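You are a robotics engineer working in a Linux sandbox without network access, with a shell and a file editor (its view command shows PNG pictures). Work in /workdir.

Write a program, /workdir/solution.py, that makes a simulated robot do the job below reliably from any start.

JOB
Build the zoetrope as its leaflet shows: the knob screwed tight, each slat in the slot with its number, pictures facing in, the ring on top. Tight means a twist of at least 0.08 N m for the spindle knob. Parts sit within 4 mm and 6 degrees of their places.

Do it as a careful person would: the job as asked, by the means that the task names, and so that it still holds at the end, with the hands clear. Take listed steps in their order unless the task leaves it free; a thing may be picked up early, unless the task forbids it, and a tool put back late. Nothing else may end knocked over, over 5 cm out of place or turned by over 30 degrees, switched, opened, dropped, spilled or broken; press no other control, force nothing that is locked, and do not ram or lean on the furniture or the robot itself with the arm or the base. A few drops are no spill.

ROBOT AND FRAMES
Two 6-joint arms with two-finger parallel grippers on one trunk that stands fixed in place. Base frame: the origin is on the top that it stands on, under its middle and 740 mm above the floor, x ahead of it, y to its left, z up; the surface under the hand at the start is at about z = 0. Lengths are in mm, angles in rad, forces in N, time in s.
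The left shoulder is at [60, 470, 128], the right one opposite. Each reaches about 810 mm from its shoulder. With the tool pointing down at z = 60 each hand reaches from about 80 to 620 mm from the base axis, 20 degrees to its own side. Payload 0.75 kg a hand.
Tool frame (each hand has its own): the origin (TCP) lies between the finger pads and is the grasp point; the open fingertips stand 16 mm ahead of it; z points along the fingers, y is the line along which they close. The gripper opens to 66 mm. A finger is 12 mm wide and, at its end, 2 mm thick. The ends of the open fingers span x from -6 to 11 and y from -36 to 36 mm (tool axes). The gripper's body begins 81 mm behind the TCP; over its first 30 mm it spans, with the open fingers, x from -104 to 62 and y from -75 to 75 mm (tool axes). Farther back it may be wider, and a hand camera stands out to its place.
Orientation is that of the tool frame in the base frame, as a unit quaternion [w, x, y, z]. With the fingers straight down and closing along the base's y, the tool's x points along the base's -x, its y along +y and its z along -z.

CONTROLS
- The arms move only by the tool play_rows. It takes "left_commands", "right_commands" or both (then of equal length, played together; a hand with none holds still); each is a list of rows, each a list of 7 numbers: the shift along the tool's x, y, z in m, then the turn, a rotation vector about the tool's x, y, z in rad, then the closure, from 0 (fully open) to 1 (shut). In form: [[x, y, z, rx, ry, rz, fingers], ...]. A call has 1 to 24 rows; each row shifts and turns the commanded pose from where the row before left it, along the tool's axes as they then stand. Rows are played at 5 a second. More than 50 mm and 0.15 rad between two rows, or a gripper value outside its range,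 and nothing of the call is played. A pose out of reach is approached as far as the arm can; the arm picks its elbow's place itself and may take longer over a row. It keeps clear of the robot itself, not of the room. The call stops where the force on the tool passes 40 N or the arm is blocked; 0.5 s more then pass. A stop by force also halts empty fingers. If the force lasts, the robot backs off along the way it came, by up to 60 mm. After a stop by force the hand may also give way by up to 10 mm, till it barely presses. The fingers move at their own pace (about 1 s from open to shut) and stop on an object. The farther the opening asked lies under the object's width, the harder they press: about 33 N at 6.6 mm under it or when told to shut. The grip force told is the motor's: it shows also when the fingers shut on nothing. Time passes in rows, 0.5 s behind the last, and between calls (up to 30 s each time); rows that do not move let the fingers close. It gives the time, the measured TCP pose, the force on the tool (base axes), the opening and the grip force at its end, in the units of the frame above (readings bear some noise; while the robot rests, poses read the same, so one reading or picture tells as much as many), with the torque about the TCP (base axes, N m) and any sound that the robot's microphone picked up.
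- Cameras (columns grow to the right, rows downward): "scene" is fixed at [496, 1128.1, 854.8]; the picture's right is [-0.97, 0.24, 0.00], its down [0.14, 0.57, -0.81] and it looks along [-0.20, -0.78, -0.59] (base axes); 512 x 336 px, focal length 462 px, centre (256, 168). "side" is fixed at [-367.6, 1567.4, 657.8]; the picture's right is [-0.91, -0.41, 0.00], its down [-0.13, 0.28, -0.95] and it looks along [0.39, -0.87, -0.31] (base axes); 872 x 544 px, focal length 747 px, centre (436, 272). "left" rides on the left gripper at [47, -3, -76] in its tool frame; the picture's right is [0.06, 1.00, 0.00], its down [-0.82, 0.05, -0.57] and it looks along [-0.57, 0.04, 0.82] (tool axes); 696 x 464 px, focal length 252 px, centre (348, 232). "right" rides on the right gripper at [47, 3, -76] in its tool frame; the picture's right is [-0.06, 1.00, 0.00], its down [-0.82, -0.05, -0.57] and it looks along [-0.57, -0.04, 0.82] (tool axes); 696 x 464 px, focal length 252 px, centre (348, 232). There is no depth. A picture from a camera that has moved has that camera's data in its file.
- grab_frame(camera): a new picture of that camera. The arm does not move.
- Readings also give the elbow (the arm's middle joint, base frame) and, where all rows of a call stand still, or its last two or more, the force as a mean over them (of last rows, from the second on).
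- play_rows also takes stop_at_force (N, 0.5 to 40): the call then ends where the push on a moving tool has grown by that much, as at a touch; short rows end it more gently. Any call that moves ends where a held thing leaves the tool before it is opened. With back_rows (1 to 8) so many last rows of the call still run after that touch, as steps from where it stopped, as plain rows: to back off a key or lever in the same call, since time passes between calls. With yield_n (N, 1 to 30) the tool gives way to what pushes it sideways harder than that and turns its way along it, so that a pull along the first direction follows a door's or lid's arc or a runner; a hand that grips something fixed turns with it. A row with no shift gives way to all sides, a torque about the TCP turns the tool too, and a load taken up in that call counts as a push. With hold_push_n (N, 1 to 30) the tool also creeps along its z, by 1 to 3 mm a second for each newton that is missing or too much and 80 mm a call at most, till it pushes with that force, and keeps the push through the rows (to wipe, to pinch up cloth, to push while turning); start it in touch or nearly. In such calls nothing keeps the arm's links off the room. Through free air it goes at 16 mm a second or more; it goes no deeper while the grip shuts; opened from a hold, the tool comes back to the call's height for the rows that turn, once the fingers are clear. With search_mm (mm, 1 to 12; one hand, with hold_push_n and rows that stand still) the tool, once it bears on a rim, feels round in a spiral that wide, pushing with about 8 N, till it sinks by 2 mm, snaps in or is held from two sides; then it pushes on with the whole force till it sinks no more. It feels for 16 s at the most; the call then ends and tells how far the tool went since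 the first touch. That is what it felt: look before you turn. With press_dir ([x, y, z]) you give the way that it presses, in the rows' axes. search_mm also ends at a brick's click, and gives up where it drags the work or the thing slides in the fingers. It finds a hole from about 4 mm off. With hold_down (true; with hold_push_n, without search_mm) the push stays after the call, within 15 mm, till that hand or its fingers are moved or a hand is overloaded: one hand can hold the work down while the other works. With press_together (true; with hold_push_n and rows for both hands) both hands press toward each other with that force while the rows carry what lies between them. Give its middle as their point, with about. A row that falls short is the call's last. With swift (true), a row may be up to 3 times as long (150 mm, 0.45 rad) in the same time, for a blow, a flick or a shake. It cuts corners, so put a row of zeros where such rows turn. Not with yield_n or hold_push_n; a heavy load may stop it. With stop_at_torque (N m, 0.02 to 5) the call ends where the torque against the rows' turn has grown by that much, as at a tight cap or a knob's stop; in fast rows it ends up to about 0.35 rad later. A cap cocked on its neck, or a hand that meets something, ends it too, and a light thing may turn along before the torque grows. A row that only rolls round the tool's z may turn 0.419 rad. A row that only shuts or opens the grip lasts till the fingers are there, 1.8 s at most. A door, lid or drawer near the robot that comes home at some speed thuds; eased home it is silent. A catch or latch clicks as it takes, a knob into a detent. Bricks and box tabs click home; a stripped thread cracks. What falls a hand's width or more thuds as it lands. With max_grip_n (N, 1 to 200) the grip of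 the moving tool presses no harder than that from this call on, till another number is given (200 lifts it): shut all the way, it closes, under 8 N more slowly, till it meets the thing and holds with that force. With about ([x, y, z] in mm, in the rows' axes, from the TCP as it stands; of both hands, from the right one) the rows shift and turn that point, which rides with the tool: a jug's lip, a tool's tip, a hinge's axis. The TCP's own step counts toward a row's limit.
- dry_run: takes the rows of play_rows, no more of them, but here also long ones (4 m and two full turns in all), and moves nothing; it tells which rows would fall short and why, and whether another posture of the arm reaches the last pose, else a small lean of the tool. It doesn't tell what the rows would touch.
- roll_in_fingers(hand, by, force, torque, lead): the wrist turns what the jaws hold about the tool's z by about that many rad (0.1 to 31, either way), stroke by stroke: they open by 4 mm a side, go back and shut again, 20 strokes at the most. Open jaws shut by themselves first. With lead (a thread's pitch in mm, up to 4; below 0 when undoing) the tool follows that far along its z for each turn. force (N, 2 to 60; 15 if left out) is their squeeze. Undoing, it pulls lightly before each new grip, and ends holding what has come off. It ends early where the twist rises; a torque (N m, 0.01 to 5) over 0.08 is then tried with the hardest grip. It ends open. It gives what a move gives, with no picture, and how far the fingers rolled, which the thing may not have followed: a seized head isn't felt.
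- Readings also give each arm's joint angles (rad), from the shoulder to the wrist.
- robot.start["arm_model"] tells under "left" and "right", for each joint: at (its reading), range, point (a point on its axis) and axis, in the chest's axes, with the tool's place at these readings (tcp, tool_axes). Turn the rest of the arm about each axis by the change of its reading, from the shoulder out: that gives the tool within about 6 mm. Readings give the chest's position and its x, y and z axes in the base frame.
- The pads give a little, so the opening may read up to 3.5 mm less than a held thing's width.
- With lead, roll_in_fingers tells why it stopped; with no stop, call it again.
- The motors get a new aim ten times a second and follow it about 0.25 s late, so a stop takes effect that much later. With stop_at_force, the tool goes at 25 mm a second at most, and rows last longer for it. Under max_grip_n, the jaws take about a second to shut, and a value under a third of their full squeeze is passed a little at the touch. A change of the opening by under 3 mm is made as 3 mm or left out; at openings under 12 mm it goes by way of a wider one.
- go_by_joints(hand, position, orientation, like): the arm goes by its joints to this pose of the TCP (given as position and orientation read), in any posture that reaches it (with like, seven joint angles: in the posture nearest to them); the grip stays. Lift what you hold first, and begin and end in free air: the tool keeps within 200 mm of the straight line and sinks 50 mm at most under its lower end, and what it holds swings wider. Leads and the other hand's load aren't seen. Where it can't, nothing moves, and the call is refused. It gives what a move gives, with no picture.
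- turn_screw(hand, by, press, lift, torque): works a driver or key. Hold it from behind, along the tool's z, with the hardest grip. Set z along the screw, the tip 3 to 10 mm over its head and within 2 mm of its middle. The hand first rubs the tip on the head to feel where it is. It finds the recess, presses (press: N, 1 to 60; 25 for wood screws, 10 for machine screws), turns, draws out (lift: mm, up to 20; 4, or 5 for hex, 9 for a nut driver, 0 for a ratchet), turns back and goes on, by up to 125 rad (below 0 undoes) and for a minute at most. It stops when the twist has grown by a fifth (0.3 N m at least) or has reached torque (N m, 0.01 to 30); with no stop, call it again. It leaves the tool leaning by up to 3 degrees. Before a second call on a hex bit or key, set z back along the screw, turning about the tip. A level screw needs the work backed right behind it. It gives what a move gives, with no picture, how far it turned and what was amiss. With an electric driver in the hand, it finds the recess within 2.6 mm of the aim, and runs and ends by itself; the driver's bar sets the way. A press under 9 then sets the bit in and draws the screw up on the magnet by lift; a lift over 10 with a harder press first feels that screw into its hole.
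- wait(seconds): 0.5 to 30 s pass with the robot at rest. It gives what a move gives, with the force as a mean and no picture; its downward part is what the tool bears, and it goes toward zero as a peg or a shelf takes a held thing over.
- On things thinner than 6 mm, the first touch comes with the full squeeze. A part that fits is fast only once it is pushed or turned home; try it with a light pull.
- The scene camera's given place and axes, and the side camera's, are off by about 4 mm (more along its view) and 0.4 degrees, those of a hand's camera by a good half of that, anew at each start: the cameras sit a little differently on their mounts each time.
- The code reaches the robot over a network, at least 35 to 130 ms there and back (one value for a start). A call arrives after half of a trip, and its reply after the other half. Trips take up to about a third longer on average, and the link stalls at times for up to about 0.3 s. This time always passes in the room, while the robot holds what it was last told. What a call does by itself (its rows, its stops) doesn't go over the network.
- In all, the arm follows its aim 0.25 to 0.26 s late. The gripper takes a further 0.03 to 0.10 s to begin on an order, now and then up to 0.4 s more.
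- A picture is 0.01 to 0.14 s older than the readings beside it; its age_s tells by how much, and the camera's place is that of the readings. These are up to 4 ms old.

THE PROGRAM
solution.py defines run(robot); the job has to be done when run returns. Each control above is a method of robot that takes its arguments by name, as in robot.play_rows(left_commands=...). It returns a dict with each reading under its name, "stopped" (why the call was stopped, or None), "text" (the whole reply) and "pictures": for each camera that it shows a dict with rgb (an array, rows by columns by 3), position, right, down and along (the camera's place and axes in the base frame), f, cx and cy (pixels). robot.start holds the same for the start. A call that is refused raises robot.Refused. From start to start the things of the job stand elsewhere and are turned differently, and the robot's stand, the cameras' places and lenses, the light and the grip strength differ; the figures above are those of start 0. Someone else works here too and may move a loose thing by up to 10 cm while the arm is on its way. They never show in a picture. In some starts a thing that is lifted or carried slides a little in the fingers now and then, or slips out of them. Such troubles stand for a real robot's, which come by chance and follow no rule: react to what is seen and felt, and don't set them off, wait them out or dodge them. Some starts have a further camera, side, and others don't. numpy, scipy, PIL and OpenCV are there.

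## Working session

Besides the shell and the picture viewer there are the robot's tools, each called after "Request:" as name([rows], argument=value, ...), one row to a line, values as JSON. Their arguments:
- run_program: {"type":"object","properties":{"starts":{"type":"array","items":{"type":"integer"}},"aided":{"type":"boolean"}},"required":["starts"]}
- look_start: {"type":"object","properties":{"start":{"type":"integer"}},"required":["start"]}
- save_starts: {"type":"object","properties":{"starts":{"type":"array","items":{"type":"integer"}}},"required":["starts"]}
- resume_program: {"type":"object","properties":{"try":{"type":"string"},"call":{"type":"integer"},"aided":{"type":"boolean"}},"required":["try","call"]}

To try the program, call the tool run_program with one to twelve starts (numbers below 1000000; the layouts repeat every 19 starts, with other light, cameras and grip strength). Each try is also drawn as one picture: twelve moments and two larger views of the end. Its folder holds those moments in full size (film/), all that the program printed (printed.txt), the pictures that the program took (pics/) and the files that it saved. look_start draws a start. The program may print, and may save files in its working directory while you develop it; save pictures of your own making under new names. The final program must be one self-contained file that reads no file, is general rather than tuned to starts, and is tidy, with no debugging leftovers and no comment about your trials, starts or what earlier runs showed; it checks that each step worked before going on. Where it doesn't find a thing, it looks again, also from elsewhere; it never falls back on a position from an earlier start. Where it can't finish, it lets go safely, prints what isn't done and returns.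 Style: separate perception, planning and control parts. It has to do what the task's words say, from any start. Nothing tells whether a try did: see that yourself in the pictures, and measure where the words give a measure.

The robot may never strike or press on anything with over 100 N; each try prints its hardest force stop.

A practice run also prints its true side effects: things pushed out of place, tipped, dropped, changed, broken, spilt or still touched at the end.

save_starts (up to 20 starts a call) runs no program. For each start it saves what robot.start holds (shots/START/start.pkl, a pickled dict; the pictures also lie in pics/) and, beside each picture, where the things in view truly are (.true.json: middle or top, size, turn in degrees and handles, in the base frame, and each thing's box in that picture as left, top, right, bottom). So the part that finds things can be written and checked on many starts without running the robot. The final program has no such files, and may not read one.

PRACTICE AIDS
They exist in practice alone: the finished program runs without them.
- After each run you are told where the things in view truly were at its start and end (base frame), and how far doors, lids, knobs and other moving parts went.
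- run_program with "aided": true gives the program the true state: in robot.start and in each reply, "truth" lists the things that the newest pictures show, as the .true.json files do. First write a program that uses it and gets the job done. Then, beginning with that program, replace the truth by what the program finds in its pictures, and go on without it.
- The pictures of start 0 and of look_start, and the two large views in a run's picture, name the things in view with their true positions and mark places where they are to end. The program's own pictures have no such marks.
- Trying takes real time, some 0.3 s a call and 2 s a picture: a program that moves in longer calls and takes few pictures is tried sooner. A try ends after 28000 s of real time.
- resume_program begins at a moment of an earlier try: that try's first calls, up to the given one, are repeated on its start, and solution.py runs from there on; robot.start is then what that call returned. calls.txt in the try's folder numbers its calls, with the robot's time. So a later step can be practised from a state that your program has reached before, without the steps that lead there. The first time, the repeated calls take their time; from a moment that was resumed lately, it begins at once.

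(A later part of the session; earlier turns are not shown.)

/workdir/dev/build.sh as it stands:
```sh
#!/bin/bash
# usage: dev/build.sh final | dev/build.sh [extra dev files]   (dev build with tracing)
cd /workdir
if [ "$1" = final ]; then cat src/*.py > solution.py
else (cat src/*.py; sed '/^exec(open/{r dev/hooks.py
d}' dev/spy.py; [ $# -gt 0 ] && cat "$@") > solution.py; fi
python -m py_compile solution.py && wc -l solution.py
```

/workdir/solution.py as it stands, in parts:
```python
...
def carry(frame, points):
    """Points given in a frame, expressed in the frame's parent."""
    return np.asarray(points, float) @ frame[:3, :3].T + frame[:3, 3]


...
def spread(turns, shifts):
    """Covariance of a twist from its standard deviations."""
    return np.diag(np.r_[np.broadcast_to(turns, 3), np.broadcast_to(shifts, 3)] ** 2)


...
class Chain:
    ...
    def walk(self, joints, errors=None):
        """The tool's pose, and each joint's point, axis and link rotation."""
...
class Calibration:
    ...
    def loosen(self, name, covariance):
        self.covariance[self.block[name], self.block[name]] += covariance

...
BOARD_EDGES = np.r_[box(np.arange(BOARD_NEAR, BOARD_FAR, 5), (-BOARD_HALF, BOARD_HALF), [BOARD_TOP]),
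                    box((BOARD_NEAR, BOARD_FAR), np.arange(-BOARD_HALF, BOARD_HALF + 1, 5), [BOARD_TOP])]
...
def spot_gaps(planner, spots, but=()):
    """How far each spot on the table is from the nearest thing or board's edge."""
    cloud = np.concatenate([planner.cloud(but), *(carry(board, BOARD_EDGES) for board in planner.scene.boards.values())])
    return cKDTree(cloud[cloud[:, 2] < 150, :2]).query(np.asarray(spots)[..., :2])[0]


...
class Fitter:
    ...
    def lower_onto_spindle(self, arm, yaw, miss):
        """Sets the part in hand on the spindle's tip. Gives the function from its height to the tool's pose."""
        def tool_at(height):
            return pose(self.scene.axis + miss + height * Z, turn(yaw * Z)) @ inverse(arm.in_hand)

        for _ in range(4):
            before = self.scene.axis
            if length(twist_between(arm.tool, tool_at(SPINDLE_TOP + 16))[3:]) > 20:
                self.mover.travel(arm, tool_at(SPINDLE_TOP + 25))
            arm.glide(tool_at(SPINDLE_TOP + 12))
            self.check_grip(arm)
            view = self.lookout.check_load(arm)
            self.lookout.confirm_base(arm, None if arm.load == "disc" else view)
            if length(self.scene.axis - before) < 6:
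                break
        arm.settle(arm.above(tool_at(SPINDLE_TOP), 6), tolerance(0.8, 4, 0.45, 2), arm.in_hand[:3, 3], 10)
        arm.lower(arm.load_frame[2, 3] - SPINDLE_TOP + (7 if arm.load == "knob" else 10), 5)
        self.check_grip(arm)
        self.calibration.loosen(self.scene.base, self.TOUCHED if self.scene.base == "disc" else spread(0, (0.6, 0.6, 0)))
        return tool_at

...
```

```bash
cd /workdir && python - <<'E'
import sys; sys.path.insert(0,'dev'); from ed import *
sub('''    cloud = np.concatenate([planner.cloud(but), *(carry(board, BOARD_EDGES) for board in planner.scene.boards.values())])
''','''    edges = [carry(board, BOARD_EDGES) for board in planner.scene.boards.values()]
    cloud = np.concatenate([planner.cloud(but), *edges])
''')
sub('''        self.calibration.loosen(self.scene.base, self.TOUCHED if self.scene.base == "disc" else spread(0, (0.6, 0.6, 0)))
''','''        base = self.scene.base
        self.calibration.loosen(base, self.TOUCHED if base == "disc" else spread(0, (0.6, 0.6, 0)))
''')
E
dev/build.sh final
python - <<'E'
import ast, re, collections
src=open('/workdir/solution.py').read()
t=ast.parse(src)
defs=[]
for n in ast.walk(t):
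    if isinstance(n,(ast.FunctionDef,ast.ClassDef)): defs.append((n.name,n.lineno))
    elif isinstance(n,ast.Name) and isinstance(n.ctx,ast.Store): defs.append((n.id,n.lineno))
    elif isinstance(n,ast.Attribute) and isinstance(n.ctx,ast.Store): defs.append((n.attr,n.lineno))
    elif isinstance(n,ast.alias): defs.append((n.asname or n.name,0))
loads=collections.Counter()
for n in ast.walk(t):
    if isinstance(n,ast.Name) and isinstance(n.ctx,ast.Load): loads[n.id]+=1
    elif isinstance(n,ast.Attribute) and isinstance(n.ctx,ast.Load): loads[n.attr]+=1
print([d for d in defs if not loads[d[0]] and d[0] not in('_','__init__')])
# unused locals / args per function
for f in ast.walk(t):
    if isinstance(f,ast.FunctionDef):
        st={n.id for n in ast.walk(f) if isinstance(n,ast.Name) and isinstance(n.ctx,ast.Store)}|{a.arg for a in f.args.args}
        ld={n.id for n in ast.walk(f) if isinstance(n,ast.Name) and isinstance(n.ctx,ast.Load)}
        u=st-ld-{'_','self'}
        if u: print(f.name,f.lineno,u)
# undefined names
import builtins
g={d[0] for d in defs}|{a.arg for f in ast.walk(t) if isinstance(f,(ast.FunctionDef,ast.Lambda)) for a in f.args.args+([f.args.vararg] if f.args.vararg else [])+([f.args.kwarg] if f.args.kwarg else [])}
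print({n.id for n in ast.walk(t) if isinstance(n,ast.Name) and isinstance(n.ctx,ast.Load)}-g-set(dir(builtins)))
E
grep -n "print\|open(\|truth" solution.py; cat dev/spy.py; cat dev/hooks.py
```

```text
2735 solution.py
[('run', 2726)]
board_outline 589 {'eye'}
{'trouble'}
878:    """How well print of this height at this place matches each number; zeros where it is out of sight."""
1249:        def is_open(first, second):
1259:        if is_open(arm.joints, goal):
1274:                if not is_open(nodes[leg[0]], nodes[leg[1]]):
2678:            print(f"Not done: {trouble}.")
2730:        print("The zoetrope is built.")
2733:        print(f"Stopped: {trouble}. Not done: {', '.join(undone)}.")


import pickle, traceback, time, sys, os
np.set_printoptions(precision=1, suppress=True, linewidth=220)
OUT = open('out.txt', 'w'); MOV = open('moves.txt', 'w')
U6 = np.array([57.3, 57.3, 57.3, 1, 1, 1])
ST = dict(calls=0, t=0.0, pics=0, depth=0)
SHOTS = []
def say(*a): print(f"{ST['calls']:4d} {ST['t']:5.0f} " + ' ' * ST['depth'], *a, file=OUT, flush=True)
class Spy:
    def __init__(s, robot):
        s.robot = robot; s.start = robot.start; s.Refused = robot.Refused
    def __getattr__(s, n):
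        def f(**k):
            r = getattr(s.robot, n)(**k); ST['calls'] += 1; ST['t'] = r.get('t', ST['t']); ST['reply'] = {a: b for a, b in r.items() if a != 'pictures'}
            if n == 'grab_frame': ST['pics'] += 1; ST['truth'] = r.get('truth'); ST['raw'] = r['pictures'][k['camera']]['rgb']
            if n == 'play_rows':
                sd = 'left' if 'left_commands' in k else 'right'; rows = np.array(k[sd + '_commands'])
                print(ST['calls'], sd[0], len(rows), np.array(r[sd + '_position']), 'F', np.array(r[sd + '_contact_force']), 'M', r[sd + '_moment'], 'gap', r[sd + '_finger_gap'], 'sum', rows[:, :3].sum(0) * 1000, rows[:, 3:6].sum(0) * 57.3, 'j', r[sd + '_joint angles'], {a: b for a, b in k.items() if 'commands' not in a} or '', file=MOV, flush=True)
            if r.get('stopped'): say('STOPPED', r['stopped'][:150])
            return r
        return f
def brief(x):
    if isinstance(x, Arm): return x.side[0].upper()
    if isinstance(x, View): return 'v%s' % getattr(x, 'id', '')
    if isinstance(x, Fit): return 'fit(%.2f,%d)' % (x.share, x.count)
    if isinstance(x, np.ndarray): return str(x[:3, 3]) + '^%.1f>%.0f' % (tilt_of(x) / DEG, heading(x[:3, 0]) / DEG) if x.shape == (4, 4) else str(x) if x.size < 7 else '.'
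    if isinstance(x, (tuple, list)): return '(' + ','.join(map(brief, x[:5])) + ')'
    if isinstance(x, (float, np.floating)): return '%.2f' % x
    return str(x) if x is None or isinstance(x, (str, int, bool, np.bool_)) else ''
def trace(owner, name, enter=False, after=None, nargs=3):
    g = globals() if owner is None else None; f = g[name] if g else getattr(owner, name)
    def w(*a, **k):
        head = name + ' ' + ' '.join(filter(None, map(brief, a[:nargs])))
        if enter: say(head); ST['depth'] += 1
        try: r = f(*a, **k)
        except Trouble as e:
            if not getattr(e, 'said', 0): say('TROUBLE', name, e); e.said = 1
            raise
        finally: ST['depth'] -= enter
        if after: say(head, '->', brief(r), after(r, *a))
        elif not enter: say(head, '->', brief(r))
        return r
    if g: g[name] = w
    else: setattr(owner, name, w)
def true_of(name, near=None):
    T = [t for t in ST.get('truth') or [] if t['name'].endswith(' slat' if name in NUMBERS else ' ' + name)]
    if not T: return ''
    t = min(T, key=lambda t: length(np.array(t['centre']) - near)) if near is not None else T[0]
    return f"true {t['centre']} ^{t['tilt']}>{t['yaw']}"
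def centre(name, F): return carry(F, Z * {'foot': 47.5, 'disc': 13, 'ring': 8, 'knob': 8.0, 'bearing': 6, 'spacer': 6}.get(name, 42.5))
def both(name, F): return '' if F is None else f'est {centre(name, F)} ^{tilt_of(F) / DEG:.1f}>{heading(F[:3, 0]) / DEG:.0f} ' + true_of(name, centre(name, F))
_look = Arm.look
def look(self):
    v = _look(self); v.id = ST['pics']; os.makedirs('v', exist_ok=True); cv2.imwrite('v/%d.jpg' % v.id, np.clip(v.rgb, 0, 255).astype(np.uint8)[..., ::-1], [cv2.IMWRITE_JPEG_QUALITY, 97])
    SHOTS.append(dict(id=v.id, side=v.side, camera=v.camera, tool=v.tool, gap=v.gap, focal=v.focal, centre=v.centre, truth=ST['truth'], load=self.load, as_taken=self.as_taken, in_hand=self.in_hand, things=JOB.scene.things(), mounted=list(JOB.scene.mounted), boards=dict(JOB.scene.boards), joints=v.joints, read=v.read))
    return v
Arm.look = look
_best = best_fit
def best_fit(*a, **k):
    ST['fit'] = _best(*a, **k); ST['moved'] = twist_between(a[2], ST['fit'].pose) * U6; return ST['fit']
lastfit = lambda: brief(ST.get('fit')) + ' d' + str(ST.get('moved'))
exec(open('/workdir/dev/hooks.py').read())
def keep(name):

    for a in JOB.arms: a.robot = None
    pickle.dump((dict(cal=JOB.calibration.__dict__, scene={k: v for k, v in JOB.scene.__dict__.items() if k != 'landmarks'}, look={k: v for k, v in JOB.lookout.__dict__.items() if k not in ('calibration', 'scene', 'planner', 'mover', 'calibrate_mount')},
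                      arms=[{k: v for k, v in a.__dict__.items() if k not in ('robot', 'calibration', 'chain')} for a in JOB.arms], chains=None) | dict(cal={k: v for k, v in JOB.calibration.__dict__.items() if k != 'chains'}), START, {k: ST[k] for k in ('calls', 'pics')}), open(f'k_{name}.pkl', 'wb'))

    for a in JOB.arms: a.robot = ROBOT
    say('KEPT', name)
def restore(path):
    global START
    K, START, st = pickle.load(open('/workdir/runs/' + path + '.pkl', 'rb')); ROBOT.start = START; ST.update(st)
    job = Job(ROBOT); job.calibration.__dict__.update(K['cal']); job.scene.__dict__.update(K['scene']); job.scene.landmarks = job.calibration.landmarks; job.lookout.__dict__.update(K['look'])
    for a, d in zip(job.arms, K['arms']): a.__dict__.update(d)
    job.prepare = lambda: None; job.lookout.calibrate_mount = lambda *a: None; START['pictures'] = dict(left=0, right=0); job.fitter.last_arm = job.arms[1]
    return job
_mount = Job.mount
def mount(self, name):
    if RESUME and name in self.scene.mounted and name not in ST.setdefault('begun', set()): return
    ST.setdefault('begun', set()).add(name)
    if not os.path.exists(f'k_{name}.pkl'): keep(name)
    return _mount(self, name)
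Job.mount = mount
RESUME = None
_run, _Job = run, Job
def run(robot):
    global JOB, ROBOT, START, Job
    ROBOT = Spy(robot); START = {k: v for k, v in robot.start.items() if k != 'pictures'}
    JOB = restore(RESUME) if RESUME else Job(ROBOT)
    Job = lambda robot: JOB
    try: _run(ROBOT)
    except Exception as e:
        say('CRASH', repr(e), [(f.name, f.lineno) for f in traceback.extract_tb(e.__traceback__) if f.name not in ('w', 'run')])
    finally:
        Job = _Job; keep('end'); say('END', JOB.scene.mounted, 'cpu', round(time.process_time())); pickle.dump(SHOTS, open('shots.pkl', 'wb'))
for n in ('survey', 'study', 'find', 'confirm_base'): trace(Lookout, n, True)
trace(Lookout, 'read_racks', True, lambda r, s: sorted((k, v[:2, 3].round().tolist()) for k, v in s.scene.places.items() if k in NUMBERS))
trace(Lookout, 'sight', after=lambda r, s, v, n: f'{lastfit()} m{s.calibration.misfit:.0f} ' + both(n, s.scene.landmarks.get(n)) if r else lastfit())
trace(Lookout, 'candidates', nargs=0)
trace(Lookout, 'likeliest')
trace(Lookout, 'recognise', after=lambda r, s, n, *a: both(n, s.scene.frame(n)))
trace(Lookout, 'refit', after=lambda r, s, v, n: lastfit() + ' ' + both(n, s.scene.frame(n)))
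trace(Lookout, 'check_load', after=lambda r, s, a, *o: lastfit() + ' slid ' + str(twist_between(a.as_taken, a.in_hand) * U6) + both(a.load, a.load_frame))
trace(Lookout, 'check_slat_face', after=lambda r, s, a: lastfit() + ' ' + both(a.load, a.load_frame))
trace(Lookout, 'fit_at_seat', after=lambda r, s, v, n: lastfit() + ' ' + both(n, ST['fit'].pose))
trace(None, 'choose_grip', after=lambda r, p, n: 'tool ' + brief(p.scene.frame(n) @ r.hold @ pose(axes=np.diag([-1, 1, -1]))))
trace(None, 'choose_centring')
for n in ('pick', 'put_down', 'put_aside', 'bring_foot_near', 'slip_on', 'check_seat', 'start_knob', 'tighten_knob', 'insert_slat', 'lay_ring', 'centre_ring', 'bring_slot_round'): trace(Fitter, n, True)
trace(Fitter, 'close_on', nargs=2, after=lambda r, s, a, t, w: f'gap {a.gap} off {twist_between(t, a.tool) * U6}')
trace(Fitter, 'swing_round')
_settle = Arm.settle
def settle(self, tool, tol, point=(0, 0, 0), *a, **k):
    n = ST['calls']; r = _settle(self, tool, tol, point, *a, **k)
    if not r: say('settle failed', ST['calls'] - n, twist_between(tool @ pose(point), self.tool @ pose(point)) * U6)
    return r
Arm.settle = settle
_lower = Arm.lower
def lower(self, depth, *a, **k):
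    z = self.tool[2, 3]; r = _lower(self, depth, *a, **k)
    if self.load: say('lower %.1f went %.1f' % (depth, z - self.tool[2, 3]), self.load_frame[:3, 3] - JOB.scene.axis, 'gap', self.gap)
    return r
Arm.lower = lower
trace(Arm, 'feel_round', after=lambda r, a, w: a.load_frame[:3, 3] - JOB.scene.axis)
trace(Arm, 'roll', after=lambda r, a, *x: 'j5 %.2f z %.1f mz %.2f' % (a.joints[5], a.tool[2, 3], a.moment[2]))
_attempt = Job.attempt
def attempt(self, step, *a):
    def traced(*a):
        try: return step(*a)
        except Exception as e:
            say('EXC', repr(e), [(f.name, f.lineno) for f in traceback.extract_tb(e.__traceback__) if f.name not in ('w', 'traced')]); raise
    return _attempt(self, traced, *a)
Job.attempt = attempt
trace(Lookout, 'cloths_in', nargs=0)
trace(Lookout, 'cloth_near')
trace(None, 'choose_cloth_way', nargs=4)
for n in ('carry_cloth', 'take_cloth_off', 'put_cloth_back'): trace(Fitter, n, True, nargs=5)
trace(Fitter, 'lay_cloth', nargs=3)
trace(None, 'way_to_better_site')
_read_dial = read_dial
def read_dial(view, disc):
    a = _read_dial(view, disc)
    if a is None or abs(a) > 2.5 * DEG: say('dial', brief(view), a and round(a / DEG, 1))
    return a
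trace(None, 'fit_fingers', after=lambda r, v: r.pose[:3, 3])
```

Request:
run_program(starts=[138,139,140,141,142,143,144,145,146,147,148,149], aided=false)

```text
start 138: the program ran to its end; ended at 1014 s after 641 calls; force stops 0; side effects: none; picture: runs/039_start138/film.png
truly, at the start (base frame, mm): zoetrope foot middle [266.0, 95.0, 47.0], turned -95.0 degrees; brass bearing middle [254.0, 453.0, 15.0], turned -164.0 degrees; slotted disc middle [311.0, 319.0, 22.0], turned -90.0 degrees; white spacer middle [113.0, 248.0, 6.0], turned -132.0 degrees; picture slat middle [431.0, -198.0, 52.0], turned -90.0 degrees; picture slat middle [461.0, 416.0, 52.0], turned -90.0 degrees; picture slat middle [430.0, -360.0, 52.0], turned -90.0 degrees; picture slat middle [461.0, 254.0, 52.0], turned -90.0 degrees; picture slat middle [461.0, 524.0, 52.0], turned -90.0 degrees; picture slat middle [431.0, -144.0, 52.0], turned -90.0 degrees; picture slat middle [461.0, 362.0, 52.0], turned -90.0 degrees; picture slat middle [430.0, -306.0, 52.0], turned -90.0 degrees; picture slat middle [461.0, 470.0, 52.0], turned -90.0 degrees; picture slat middle [431.0, -90.0, 52.0], turned -90.0 degrees; picture slat middle [431.0, -252.0, 52.0], turned -90.0 degrees; picture slat middle [461.0, 308.0, 52.0], turned -90.0 degrees
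truly, at the end (base frame, mm): zoetrope foot middle [231.0, 22.0, 47.0], turned -97.0 degrees; brass bearing middle [232.0, 22.0, 42.0], turned 145.0 degrees; slotted disc middle [231.0, 22.0, 61.0], turned 104.0 degrees; white spacer middle [231.0, 23.0, 80.0], turned 172.0 degrees; picture slat middle [167.0, 41.0, 95.0], turned 74.0 degrees; picture slat middle [185.0, 70.0, 95.0], turned 44.0 degrees; picture slat middle [215.0, 87.0, 95.0], turned 14.0 degrees; picture slat middle [249.0, 86.0, 95.0], turned -16.0 degrees; picture slat middle [280.0, 70.0, 95.0], turned -46.0 degrees; picture slat middle [297.0, 39.0, 95.0], turned -76.0 degrees; picture slat middle [297.0, 4.0, 95.0], turned -106.0 degrees; picture slat middle [278.0, -27.0, 95.0], turned -136.0 degrees; picture slat middle [247.0, -43.0, 95.0], turned -166.0 degrees; picture slat middle [212.0, -43.0, 95.0], turned 164.0 degrees; picture slat middle [183.0, -24.0, 95.0], turned 134.0 degrees; picture slat middle [167.0, 6.0, 95.0], turned 104.0 degrees
The zoetrope is built.

start 139: the program ran to its end; ended at 1097 s after 718 calls; force stops 0; side effects: none; picture: runs/039_start139/film.png
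truly, at the start (base frame, mm): zoetrope foot middle [318.0, 49.0, 47.0], turned -84.0 degrees; brass bearing middle [336.0, 438.0, 15.0], turned -171.0 degrees; slotted disc middle [227.0, 248.0, 21.0], turned -17.0 degrees; white spacer middle [242.0, 395.0, 15.0], turned 99.0 degrees; picture slat middle [511.0, -244.0, 52.0], turned -90.0 degrees; picture slat middle [495.0, 356.0, 52.0], turned -93.0 degrees; picture slat middle [511.0, -406.0, 52.0], turned -90.0 degrees; picture slat middle [487.0, 195.0, 52.0], turned -93.0 degrees; picture slat middle [500.0, 464.0, 52.0], turned -93.0 degrees; picture slat middle [511.0, -190.0, 52.0], turned -90.0 degrees; picture slat middle [492.0, 302.0, 52.0], turned -93.0 degrees; picture slat middle [511.0, -352.0, 52.0], turned -90.0 degrees; picture slat middle [497.0, 410.0, 52.0], turned -93.0 degrees; picture slat middle [511.0, -136.0, 52.0], turned -90.0 degrees; picture slat middle [511.0, -298.0, 52.0], turned -90.0 degrees; picture slat middle [490.0, 249.0, 52.0], turned -93.0 degrees
truly, at the end (base frame, mm): zoetrope foot middle [185.0, -40.0, 47.0], turned -85.0 degrees; brass bearing middle [185.0, -40.0, 42.0], turned 164.0 degrees; slotted disc middle [185.0, -40.0, 61.0], turned 28.0 degrees; white spacer middle [185.0, -40.0, 80.0], turned -42.0 degrees; picture slat middle [188.0, 27.0, 95.0], turned -2.0 degrees; picture slat middle [221.0, 18.0, 95.0], turned -32.0 degrees; picture slat middle [245.0, -8.0, 95.0], turned -62.0 degrees; picture slat middle [253.0, -42.0, 95.0], turned -92.0 degrees; picture slat middle [242.0, -75.0, 95.0], turned -122.0 degrees; picture slat middle [216.0, -99.0, 95.0], turned -152.0 degrees; picture slat middle [183.0, -108.0, 95.0], turned 178.0 degrees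; picture slat middle [150.0, -97.0, 95.0], turned 148.0 degrees; picture slat middle [127.0, -71.0, 95.0], turned 118.0 degrees; picture slat middle [119.0, -38.0, 95.0], turned 88.0 degrees; picture slat middle [129.0, -5.0, 95.0], turned 58.0 degrees; picture slat middle [153.0, 19.0, 95.0], turned 28.0 degrees
The zoetrope is built.

start 140: the program ran to its end; ended at 996 s after 647 calls; force stops 0; side effects: none; picture: runs/039_start140/film.png
truly, at the start (base frame, mm): zoetrope foot middle [336.0, 24.0, 47.0], turned -82.0 degrees; brass bearing middle [292.0, 444.0, 15.0], turned -152.0 degrees; slotted disc middle [330.0, 267.0, 22.0], turned -89.0 degrees; white spacer middle [205.0, 411.0, 9.0], turned 89.0 degrees; picture slat middle [511.0, -244.0, 52.0], turned -90.0 degrees; picture slat middle [479.0, 366.0, 52.0], turned -89.0 degrees; picture slat middle [511.0, -406.0, 52.0], turned -90.0 degrees; picture slat middle [481.0, 204.0, 52.0], turned -89.0 degrees; picture slat middle [477.0, 474.0, 52.0], turned -89.0 degrees; picture slat middle [511.0, -190.0, 52.0], turned -90.0 degrees; picture slat middle [480.0, 312.0, 52.0], turned -89.0 degrees; picture slat middle [511.0, -352.0, 52.0], turned -90.0 degrees; picture slat middle [478.0, 420.0, 52.0], turned -89.0 degrees; picture slat middle [511.0, -136.0, 52.0], turned -90.0 degrees; picture slat middle [511.0, -298.0, 52.0], turned -90.0 degrees; picture slat middle [480.0, 258.0, 52.0], turned -89.0 degrees
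truly, at the end (base frame, mm): zoetrope foot middle [281.0, -1.0, 47.0], turned -83.0 degrees; brass bearing middle [281.0, -1.0, 42.0], turned -149.0 degrees; slotted disc middle [281.0, -1.0, 61.0], turned 89.0 degrees; white spacer middle [281.0, -1.0, 80.0], turned 44.0 degrees; picture slat middle [223.0, 34.0, 95.0], turned 59.0 degrees; picture slat middle [248.0, 59.0, 95.0], turned 29.0 degrees; picture slat middle [282.0, 68.0, 95.0], turned -1.0 degrees; picture slat middle [316.0, 57.0, 95.0], turned -31.0 degrees; picture slat middle [339.0, 31.0, 95.0], turned -61.0 degrees; picture slat middle [349.0, -2.0, 95.0], turned -91.0 degrees; picture slat middle [339.0, -36.0, 95.0], turned -121.0 degrees; picture slat middle [314.0, -60.0, 95.0], turned -151.0 degrees; picture slat middle [280.0, -68.0, 95.0], turned 179.0 degrees; picture slat middle [247.0, -57.0, 95.0], turned 149.0 degrees; picture slat middle [223.0, -33.0, 95.0], turned 119.0 degrees; picture slat middle [213.0, 0.0, 95.0], turned 89.0 degrees
The zoetrope is built.

start 141: the program ran to its end; ended at 1002 s after 616 calls; force stops 0; side effects: none; picture: runs/039_start141/film.png
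truly, at the start (base frame, mm): zoetrope foot middle [216.0, 34.0, 47.0], turned -98.0 degrees; brass bearing middle [512.0, 482.0, 6.0], turned -78.0 degrees; slotted disc middle [246.0, 248.0, 22.0], turned -90.0 degrees; white spacer middle [319.0, 112.0, 6.0], turned 116.0 degrees; picture slat middle [401.0, -259.0, 52.0], turned -90.0 degrees; picture slat middle [397.0, 343.0, 52.0], turned -90.0 degrees; picture slat middle [400.0, -421.0, 52.0], turned -90.0 degrees; picture slat middle [396.0, 181.0, 52.0], turned -90.0 degrees; picture slat middle [398.0, 451.0, 52.0], turned -90.0 degrees; picture slat middle [401.0, -205.0, 52.0], turned -90.0 degrees; picture slat middle [396.0, 289.0, 52.0], turned -90.0 degrees; picture slat middle [400.0, -367.0, 52.0], turned -90.0 degrees; picture slat middle [397.0, 397.0, 52.0], turned -90.0 degrees; picture slat middle [401.0, -151.0, 52.0], turned -90.0 degrees; picture slat middle [401.0, -313.0, 52.0], turned -90.0 degrees; picture slat middle [396.0, 235.0, 52.0], turned -90.0 degrees
truly, at the end (base frame, mm): zoetrope foot middle [229.0, 1.0, 47.0], turned -99.0 degrees; brass bearing middle [229.0, 1.0, 42.0], turned -16.0 degrees; slotted disc middle [229.0, 1.0, 61.0], turned 89.0 degrees; picture slat middle [170.0, 36.0, 95.0], turned 59.0 degrees; picture slat middle [195.0, 61.0, 95.0], turned 29.0 degrees; picture slat middle [229.0, 69.0, 95.0], turned -1.0 degrees; picture slat middle [263.0, 59.0, 95.0], turned -31.0 degrees; picture slat middle [288.0, 34.0, 95.0], turned -61.0 degrees; picture slat middle [297.0, 0.0, 95.0], turned -91.0 degrees; picture slat middle [287.0, -33.0, 95.0], turned -121.0 degrees; picture slat middle [262.0, -58.0, 95.0], turned -151.0 degrees; picture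 slat middle [228.0, -67.0, 95.0], turned 179.0 degrees; picture slat middle [195.0, -56.0, 95.0], turned 149.0 degrees; picture slat middle [170.0, -32.0, 95.0], turned 119.0 degrees; picture slat middle [162.0, 2.0, 95.0], turned 89.0 degrees; top ring middle [228.0, 2.0, 132.0], turned 4.0 degrees
The zoetrope is built.

start 142: the program ran to its end; ended at 1399 s after 824 calls; force stops 0; side effects: none; picture: runs/039_start142/film.png
truly, at the start (base frame, mm): zoetrope foot middle [350.0, 39.0, 47.0], turned -77.0 degrees; slotted disc middle [249.0, 420.0, 21.0], turned 11.0 degrees; white spacer middle [702.0, 278.0, 6.0], turned 79.0 degrees; picture slat middle [497.0, -230.0, 52.0], turned -86.0 degrees; picture slat middle [511.0, 366.0, 52.0], turned -90.0 degrees; picture slat middle [508.0, -391.0, 52.0], turned -86.0 degrees; picture slat middle [511.0, 204.0, 52.0], turned -90.0 degrees; picture slat middle [511.0, 474.0, 52.0], turned -90.0 degrees; picture slat middle [494.0, -176.0, 52.0], turned -86.0 degrees; picture slat middle [511.0, 312.0, 52.0], turned -90.0 degrees; picture slat middle [504.0, -338.0, 52.0], turned -86.0 degrees; picture slat middle [511.0, 420.0, 52.0], turned -90.0 degrees; picture slat middle [490.0, -122.0, 52.0], turned -86.0 degrees; picture slat middle [501.0, -284.0, 52.0], turned -86.0 degrees; picture slat middle [511.0, 258.0, 52.0], turned -90.0 degrees; top ring middle [320.0, -173.0, 17.0], turned -106.0 degrees
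truly, at the end (base frame, mm): zoetrope foot middle [219.0, -8.0, 47.0], turned -78.0 degrees; slotted disc middle [219.0, -8.0, 61.0], turned 88.0 degrees; picture slat middle [163.0, 27.0, 95.0], turned 58.0 degrees; picture slat middle [188.0, 52.0, 95.0], turned 28.0 degrees; picture slat middle [222.0, 60.0, 95.0], turned -2.0 degrees; picture slat middle [256.0, 50.0, 95.0], turned -32.0 degrees; picture slat middle [279.0, 24.0, 95.0], turned -62.0 degrees; picture slat middle [287.0, -11.0, 95.0], turned -92.0 degrees; picture slat middle [276.0, -44.0, 95.0], turned -122.0 degrees; picture slat middle [251.0, -68.0, 95.0], turned -152.0 degrees; picture slat middle [217.0, -74.0, 95.0], turned 178.0 degrees; picture slat middle [184.0, -64.0, 95.0], turned 148.0 degrees; picture slat middle [159.0, -40.0, 95.0], turned 118.0 degrees; picture slat middle [151.0, -5.0, 95.0], turned 88.0 degrees; top ring middle [218.0, -7.0, 132.0], turned -119.0 degrees; spindle knob middle [219.0, -8.0, 95.0], turned 154.0 degrees
The zoetrope is built.

start 143: the program ran to its end; ended at 699 s after 477 calls; force stops 0; side effects: none; picture: runs/039_start143/film.png
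truly, at the start (base frame, mm): zoetrope foot middle [356.0, 34.0, 47.0], turned -95.0 degrees; brass bearing middle [268.0, 149.0, 6.0], turned -151.0 degrees; slotted disc middle [271.0, 302.0, 22.0], turned 101.0 degrees; white spacer middle [314.0, 183.0, 15.0], turned -47.0 degrees; picture slat middle [486.0, -228.0, 52.0], turned -84.0 degrees; picture slat middle [511.0, 366.0, 52.0], turned -90.0 degrees; picture slat middle [502.0, -389.0, 52.0], turned -84.0 degrees; picture slat middle [511.0, 204.0, 52.0], turned -90.0 degrees; picture slat middle [511.0, 474.0, 52.0], turned -90.0 degrees; picture slat middle [480.0, -174.0, 52.0], turned -84.0 degrees; picture slat middle [511.0, 312.0, 52.0], turned -90.0 degrees; picture slat middle [496.0, -335.0, 52.0], turned -84.0 degrees; picture slat middle [511.0, 420.0, 52.0], turned -90.0 degrees; picture slat middle [475.0, -120.0, 52.0], turned -84.0 degrees; picture slat middle [491.0, -281.0, 52.0], turned -84.0 degrees; picture slat middle [511.0, 258.0, 52.0], turned -90.0 degrees
truly, at the end (base frame, mm): zoetrope foot middle [233.0, -4.0, 47.0], turned -87.0 degrees; brass bearing middle [233.0, -4.0, 42.0], turned -139.0 degrees; slotted disc middle [233.0, -4.0, 61.0], turned -93.0 degrees; white spacer middle [233.0, -4.0, 80.0], turned -3.0 degrees; picture slat middle [291.0, -42.0, 94.0], turned -123.0 degrees; picture slat middle [263.0, -63.0, 94.0], turned -153.0 degrees; picture slat middle [229.0, -70.0, 94.0], turned 177.0 degrees; picture slat middle [196.0, -60.0, 94.0], turned 147.0 degrees; picture slat middle [172.0, -35.0, 94.0], turned 117.0 degrees; picture slat middle [431.0, -176.0, 17.0], turned -88.0 degrees; picture slat middle [510.0, 312.0, 52.0], turned -90.0 degrees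; picture slat middle [496.0, -336.0, 52.0], turned -84.0 degrees; picture slat middle [511.0, 420.0, 52.0], turned -90.0 degrees; picture slat middle [475.0, -121.0, 52.0], turned -84.0 degrees; picture slat middle [491.0, -282.0, 52.0], turned -84.0 degrees; picture slat middle [510.0, 258.0, 52.0], turned -90.0 degrees
Stopped: the right hand cannot reach [131.   1. 165.]. Not done: slat 6, slat 7, slat 8, slat 9, slat 10, slat 11, slat 12, ring.

start 144: the program ran to its end; ended at 1222 s after 792 calls; force stops 0; side effects: none; picture: runs/039_start144/film.png
truly, at the start (base frame, mm): zoetrope foot middle [215.0, 48.0, 47.0], turned -97.0 degrees; brass bearing middle [313.0, 499.0, 15.0], turned 102.0 degrees; slotted disc middle [261.0, 269.0, 22.0], turned -90.0 degrees; white spacer middle [27.0, 148.0, 6.0], turned -9.0 degrees; picture slat middle [388.0, -255.0, 52.0], turned -94.0 degrees; picture slat middle [411.0, 366.0, 52.0], turned -90.0 degrees; picture slat middle [377.0, -416.0, 52.0], turned -94.0 degrees; picture slat middle [411.0, 204.0, 52.0], turned -90.0 degrees; picture slat middle [411.0, 474.0, 52.0], turned -90.0 degrees; picture slat middle [391.0, -201.0, 52.0], turned -94.0 degrees; picture slat middle [411.0, 312.0, 52.0], turned -90.0 degrees; picture slat middle [380.0, -363.0, 52.0], turned -94.0 degrees; picture slat middle [411.0, 420.0, 52.0], turned -90.0 degrees; picture slat middle [395.0, -147.0, 52.0], turned -94.0 degrees; picture slat middle [384.0, -309.0, 52.0], turned -94.0 degrees; picture slat middle [411.0, 258.0, 52.0], turned -90.0 degrees
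truly, at the end (base frame, mm): zoetrope foot middle [236.0, -1.0, 47.0], turned -102.0 degrees; brass bearing middle [236.0, -1.0, 42.0], turned -151.0 degrees; slotted disc middle [236.0, -1.0, 61.0], turned 91.0 degrees; white spacer middle [236.0, -1.0, 80.0], turned -79.0 degrees; picture slat middle [177.0, 32.0, 95.0], turned 61.0 degrees; picture slat middle [202.0, 58.0, 95.0], turned 31.0 degrees; picture slat middle [236.0, 65.0, 95.0], turned 1.0 degrees; picture slat middle [271.0, 60.0, 95.0], turned -29.0 degrees; picture slat middle [295.0, 34.0, 95.0], turned -59.0 degrees; picture slat middle [303.0, 0.0, 95.0], turned -89.0 degrees; picture slat middle [297.0, -35.0, 95.0], turned -119.0 degrees; picture slat middle [272.0, -61.0, 95.0], turned -149.0 degrees; picture slat middle [237.0, -71.0, 95.0], turned -179.0 degrees; picture slat middle [204.0, -58.0, 94.0], turned 151.0 degrees; picture slat middle [180.0, -35.0, 95.0], turned 121.0 degrees; picture slat middle [170.0, -1.0, 95.0], turned 91.0 degrees
Stopped: the ring is nowhere to be seen. Not done: ring.

start 145: the program ran to its end; ended at 1032 s after 645 calls; force stops 0; side effects: none; picture: runs/039_start145/film.png
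truly, at the start (base frame, mm): zoetrope foot middle [317.0, 60.0, 47.0], turned -83.0 degrees; brass bearing middle [411.0, 476.0, 15.0], turned 69.0 degrees; slotted disc middle [225.0, 301.0, 22.0], turned 6.0 degrees; white spacer middle [246.0, 422.0, 15.0], turned -120.0 degrees; picture slat middle [486.0, -207.0, 52.0], turned -85.0 degrees; picture slat middle [485.0, 343.0, 52.0], turned -92.0 degrees; picture slat middle [499.0, -368.0, 52.0], turned -85.0 degrees; picture slat middle [480.0, 181.0, 52.0], turned -92.0 degrees; picture slat middle [488.0, 451.0, 52.0], turned -92.0 degrees; picture slat middle [482.0, -153.0, 52.0], turned -85.0 degrees; picture slat middle [483.0, 289.0, 52.0], turned -92.0 degrees; picture slat middle [495.0, -314.0, 52.0], turned -85.0 degrees; picture slat middle [487.0, 397.0, 52.0], turned -92.0 degrees; picture slat middle [477.0, -99.0, 52.0], turned -85.0 degrees; picture slat middle [490.0, -261.0, 52.0], turned -85.0 degrees; picture slat middle [482.0, 235.0, 52.0], turned -92.0 degrees
truly, at the end (base frame, mm): zoetrope foot middle [230.0, 15.0, 47.0], turned -89.0 degrees; brass bearing middle [230.0, 15.0, 42.0], turned 48.0 degrees; slotted disc middle [230.0, 15.0, 61.0], turned 101.0 degrees; white spacer middle [230.0, 15.0, 80.0], turned 101.0 degrees; picture slat middle [166.0, 37.0, 95.0], turned 71.0 degrees; picture slat middle [186.0, 66.0, 95.0], turned 41.0 degrees; picture slat middle [217.0, 81.0, 95.0], turned 11.0 degrees; picture slat middle [252.0, 79.0, 95.0], turned -19.0 degrees; picture slat middle [281.0, 60.0, 95.0], turned -49.0 degrees; picture slat middle [297.0, 28.0, 95.0], turned -79.0 degrees; picture slat middle [294.0, -7.0, 95.0], turned -109.0 degrees; picture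 slat middle [275.0, -36.0, 95.0], turned -139.0 degrees; picture slat middle [243.0, -50.0, 95.0], turned -169.0 degrees; picture slat middle [209.0, -49.0, 95.0], turned 161.0 degrees; picture slat middle [180.0, -29.0, 95.0], turned 131.0 degrees; picture slat middle [164.0, 2.0, 95.0], turned 101.0 degrees
The zoetrope is built.

start 146: the program ran to its end; ended at 1025 s after 694 calls; force stops 0; side effects: none; picture: runs/039_start146/film.png
truly, at the start (base frame, mm): zoetrope foot middle [307.0, 90.0, 47.0], turned -74.0 degrees; brass bearing middle [241.0, 526.0, 15.0], turned -160.0 degrees; slotted disc middle [284.0, 321.0, 22.0], turned -88.0 degrees; white spacer middle [163.0, 242.0, 9.0], turned 102.0 degrees; picture slat middle [452.0, -171.0, 52.0], turned -90.0 degrees; picture slat middle [431.0, 422.0, 52.0], turned -88.0 degrees; picture slat middle [451.0, -333.0, 52.0], turned -90.0 degrees; picture slat middle [436.0, 260.0, 52.0], turned -88.0 degrees; picture slat middle [427.0, 530.0, 52.0], turned -88.0 degrees; picture slat middle [453.0, -117.0, 52.0], turned -90.0 degrees; picture slat middle [432.0, 368.0, 52.0], turned -88.0 degrees; picture slat middle [452.0, -279.0, 52.0], turned -90.0 degrees; picture slat middle [429.0, 476.0, 52.0], turned -88.0 degrees; picture slat middle [453.0, -63.0, 52.0], turned -90.0 degrees; picture slat middle [452.0, -225.0, 52.0], turned -90.0 degrees; picture slat middle [434.0, 314.0, 52.0], turned -88.0 degrees
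truly, at the end (base frame, mm): zoetrope foot middle [237.0, 54.0, 47.0], turned -82.0 degrees; brass bearing middle [238.0, 54.0, 42.0], turned 164.0 degrees; slotted disc middle [238.0, 54.0, 61.0], turned 134.0 degrees; white spacer middle [238.0, 54.0, 80.0], turned -36.0 degrees; picture slat middle [172.0, 38.0, 95.0], turned 104.0 degrees; picture slat middle [173.0, 73.0, 95.0], turned 74.0 degrees; picture slat middle [190.0, 103.0, 95.0], turned 44.0 degrees; picture slat middle [222.0, 119.0, 95.0], turned 14.0 degrees; picture slat middle [257.0, 119.0, 95.0], turned -16.0 degrees; picture slat middle [287.0, 101.0, 95.0], turned -46.0 degrees; picture slat middle [302.0, 70.0, 95.0], turned -76.0 degrees; picture slat middle [302.0, 36.0, 95.0], turned -106.0 degrees; picture slat middle [284.0, 6.0, 95.0], turned -136.0 degrees; picture slat middle [254.0, -10.0, 95.0], turned -166.0 degrees; picture slat middle [219.0, -11.0, 95.0], turned 164.0 degrees; picture slat middle [189.0, 7.0, 95.0], turned 134.0 degrees
The zoetrope is built.

start 147: the program ran to its end; ended at 975 s after 632 calls; force stops 0; side effects: none; picture: runs/039_start147/film.png
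truly, at the start (base frame, mm): zoetrope foot middle [237.0, 59.0, 47.0], turned -105.0 degrees; brass bearing middle [123.0, 290.0, 6.0], turned 29.0 degrees; slotted disc middle [261.0, 269.0, 22.0], turned -90.0 degrees; white spacer middle [109.0, 345.0, 6.0], turned -127.0 degrees; picture slat middle [395.0, -256.0, 52.0], turned -89.0 degrees; picture slat middle [411.0, 366.0, 52.0], turned -90.0 degrees; picture slat middle [398.0, -418.0, 52.0], turned -89.0 degrees; picture slat middle [411.0, 204.0, 52.0], turned -90.0 degrees; picture slat middle [411.0, 474.0, 52.0], turned -90.0 degrees; picture slat middle [394.0, -202.0, 52.0], turned -89.0 degrees; picture slat middle [411.0, 312.0, 52.0], turned -90.0 degrees; picture slat middle [397.0, -364.0, 52.0], turned -89.0 degrees; picture slat middle [411.0, 420.0, 52.0], turned -90.0 degrees; picture slat middle [393.0, -148.0, 52.0], turned -89.0 degrees; picture slat middle [396.0, -310.0, 52.0], turned -89.0 degrees; picture slat middle [411.0, 258.0, 52.0], turned -90.0 degrees
truly, at the end (base frame, mm): zoetrope foot middle [238.0, 5.0, 47.0], turned -107.0 degrees; brass bearing middle [238.0, 4.0, 42.0], turned 68.0 degrees; slotted disc middle [239.0, 5.0, 61.0], turned 89.0 degrees; white spacer middle [239.0, 5.0, 80.0], turned 0.0 degrees; picture slat middle [181.0, 40.0, 95.0], turned 59.0 degrees; picture slat middle [206.0, 64.0, 95.0], turned 29.0 degrees; picture slat middle [239.0, 71.0, 95.0], turned -1.0 degrees; picture slat middle [273.0, 63.0, 95.0], turned -31.0 degrees; picture slat middle [298.0, 38.0, 95.0], turned -61.0 degrees; picture slat middle [307.0, 4.0, 95.0], turned -91.0 degrees; picture slat middle [298.0, -30.0, 95.0], turned -121.0 degrees; picture slat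 middle [272.0, -54.0, 95.0], turned -151.0 degrees; picture slat middle [238.0, -62.0, 95.0], turned 179.0 degrees; picture slat middle [204.0, -53.0, 95.0], turned 149.0 degrees; picture slat middle [180.0, -28.0, 95.0], turned 119.0 degrees; picture slat middle [171.0, 6.0, 95.0], turned 89.0 degrees
The zoetrope is built.

start 148: the program ran to its end; ended at 1221 s after 737 calls; force stops 0; side effects: none; picture: runs/039_start148/film.png
truly, at the start (base frame, mm): zoetrope foot middle [314.0, 6.0, 47.0], turned -118.0 degrees; brass bearing middle [428.0, 229.0, 15.0], turned -141.0 degrees; slotted disc middle [242.0, 399.0, 22.0], turned 92.0 degrees; white spacer middle [632.0, 456.0, 6.0], turned -130.0 degrees; picture slat middle [506.0, -249.0, 52.0], turned -92.0 degrees; picture slat middle [480.0, 352.0, 52.0], turned -96.0 degrees; picture slat middle [500.0, -411.0, 52.0], turned -92.0 degrees; picture slat middle [463.0, 191.0, 52.0], turned -96.0 degrees; picture slat middle [491.0, 460.0, 52.0], turned -96.0 degrees; picture slat middle [508.0, -196.0, 52.0], turned -92.0 degrees; picture slat middle [474.0, 298.0, 52.0], turned -96.0 degrees; picture slat middle [502.0, -357.0, 52.0], turned -92.0 degrees; picture slat middle [485.0, 406.0, 52.0], turned -96.0 degrees; picture slat middle [510.0, -142.0, 52.0], turned -92.0 degrees; picture slat middle [504.0, -303.0, 52.0], turned -92.0 degrees; picture slat middle [469.0, 245.0, 52.0], turned -96.0 degrees
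truly, at the end (base frame, mm): zoetrope foot middle [225.0, -2.0, 47.0], turned -126.0 degrees; slotted disc middle [225.0, -2.0, 61.0], turned 92.0 degrees; white spacer middle [225.0, -2.0, 80.0], turned 112.0 degrees; picture slat middle [166.0, 30.0, 95.0], turned 62.0 degrees; picture slat middle [189.0, 55.0, 95.0], turned 32.0 degrees; picture slat middle [223.0, 66.0, 95.0], turned 2.0 degrees; picture slat middle [257.0, 58.0, 95.0], turned -28.0 degrees; picture slat middle [283.0, 34.0, 95.0], turned -58.0 degrees; picture slat middle [293.0, 0.0, 95.0], turned -88.0 degrees; picture slat middle [285.0, -34.0, 95.0], turned -118.0 degrees; picture slat middle [260.0, -59.0, 95.0], turned -148.0 degrees; picture slat middle [227.0, -69.0, 95.0], turned -178.0 degrees; picture slat middle [193.0, -62.0, 95.0], turned 152.0 degrees; picture slat middle [169.0, -37.0, 95.0], turned 122.0 degrees; picture slat middle [158.0, -4.0, 95.0], turned 92.0 degrees; top ring middle [226.0, 0.0, 132.0], turned -160.0 degrees
The zoetrope is built.

start 149: the program ran to its end; ended at 1011 s after 647 calls; force stops 0; side effects: none; picture: runs/039_start149/film.png
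truly, at the start (base frame, mm): zoetrope foot middle [324.0, 32.0, 47.0], turned -89.0 degrees; brass bearing middle [222.0, 68.0, 6.0], turned 33.0 degrees; slotted disc middle [237.0, 285.0, 22.0], turned 166.0 degrees; white spacer middle [284.0, 416.0, 15.0], turned -1.0 degrees; picture slat middle [496.0, -243.0, 52.0], turned -91.0 degrees; picture slat middle [487.0, 372.0, 52.0], turned -89.0 degrees; picture slat middle [494.0, -405.0, 52.0], turned -91.0 degrees; picture slat middle [490.0, 210.0, 52.0], turned -89.0 degrees; picture slat middle [485.0, 480.0, 52.0], turned -89.0 degrees; picture slat middle [497.0, -189.0, 52.0], turned -91.0 degrees; picture slat middle [488.0, 318.0, 52.0], turned -89.0 degrees; picture slat middle [495.0, -351.0, 52.0], turned -91.0 degrees; picture slat middle [486.0, 426.0, 52.0], turned -89.0 degrees; picture slat middle [498.0, -135.0, 52.0], turned -91.0 degrees; picture slat middle [495.0, -297.0, 52.0], turned -91.0 degrees; picture slat middle [489.0, 264.0, 52.0], turned -89.0 degrees
truly, at the end (base frame, mm): zoetrope foot middle [292.0, 8.0, 47.0], turned -97.0 degrees; brass bearing middle [292.0, 8.0, 42.0], turned -179.0 degrees; slotted disc middle [292.0, 8.0, 61.0], turned 88.0 degrees; white spacer middle [292.0, 8.0, 80.0], turned -94.0 degrees; picture slat middle [236.0, 43.0, 95.0], turned 58.0 degrees; picture slat middle [261.0, 67.0, 95.0], turned 28.0 degrees; picture slat middle [294.0, 76.0, 95.0], turned -2.0 degrees; picture slat middle [327.0, 65.0, 95.0], turned -32.0 degrees; picture slat middle [352.0, 40.0, 95.0], turned -62.0 degrees; picture slat middle [360.0, 6.0, 95.0], turned -92.0 degrees; picture slat middle [350.0, -28.0, 95.0], turned -122.0 degrees; picture slat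 middle [324.0, -52.0, 95.0], turned -152.0 degrees; picture slat middle [290.0, -58.0, 95.0], turned 178.0 degrees; picture slat middle [258.0, -48.0, 95.0], turned 148.0 degrees; picture slat middle [232.0, -24.0, 95.0], turned 118.0 degrees; picture slat middle [224.0, 10.0, 95.0], turned 88.0 degrees
The zoetrope is built.
```

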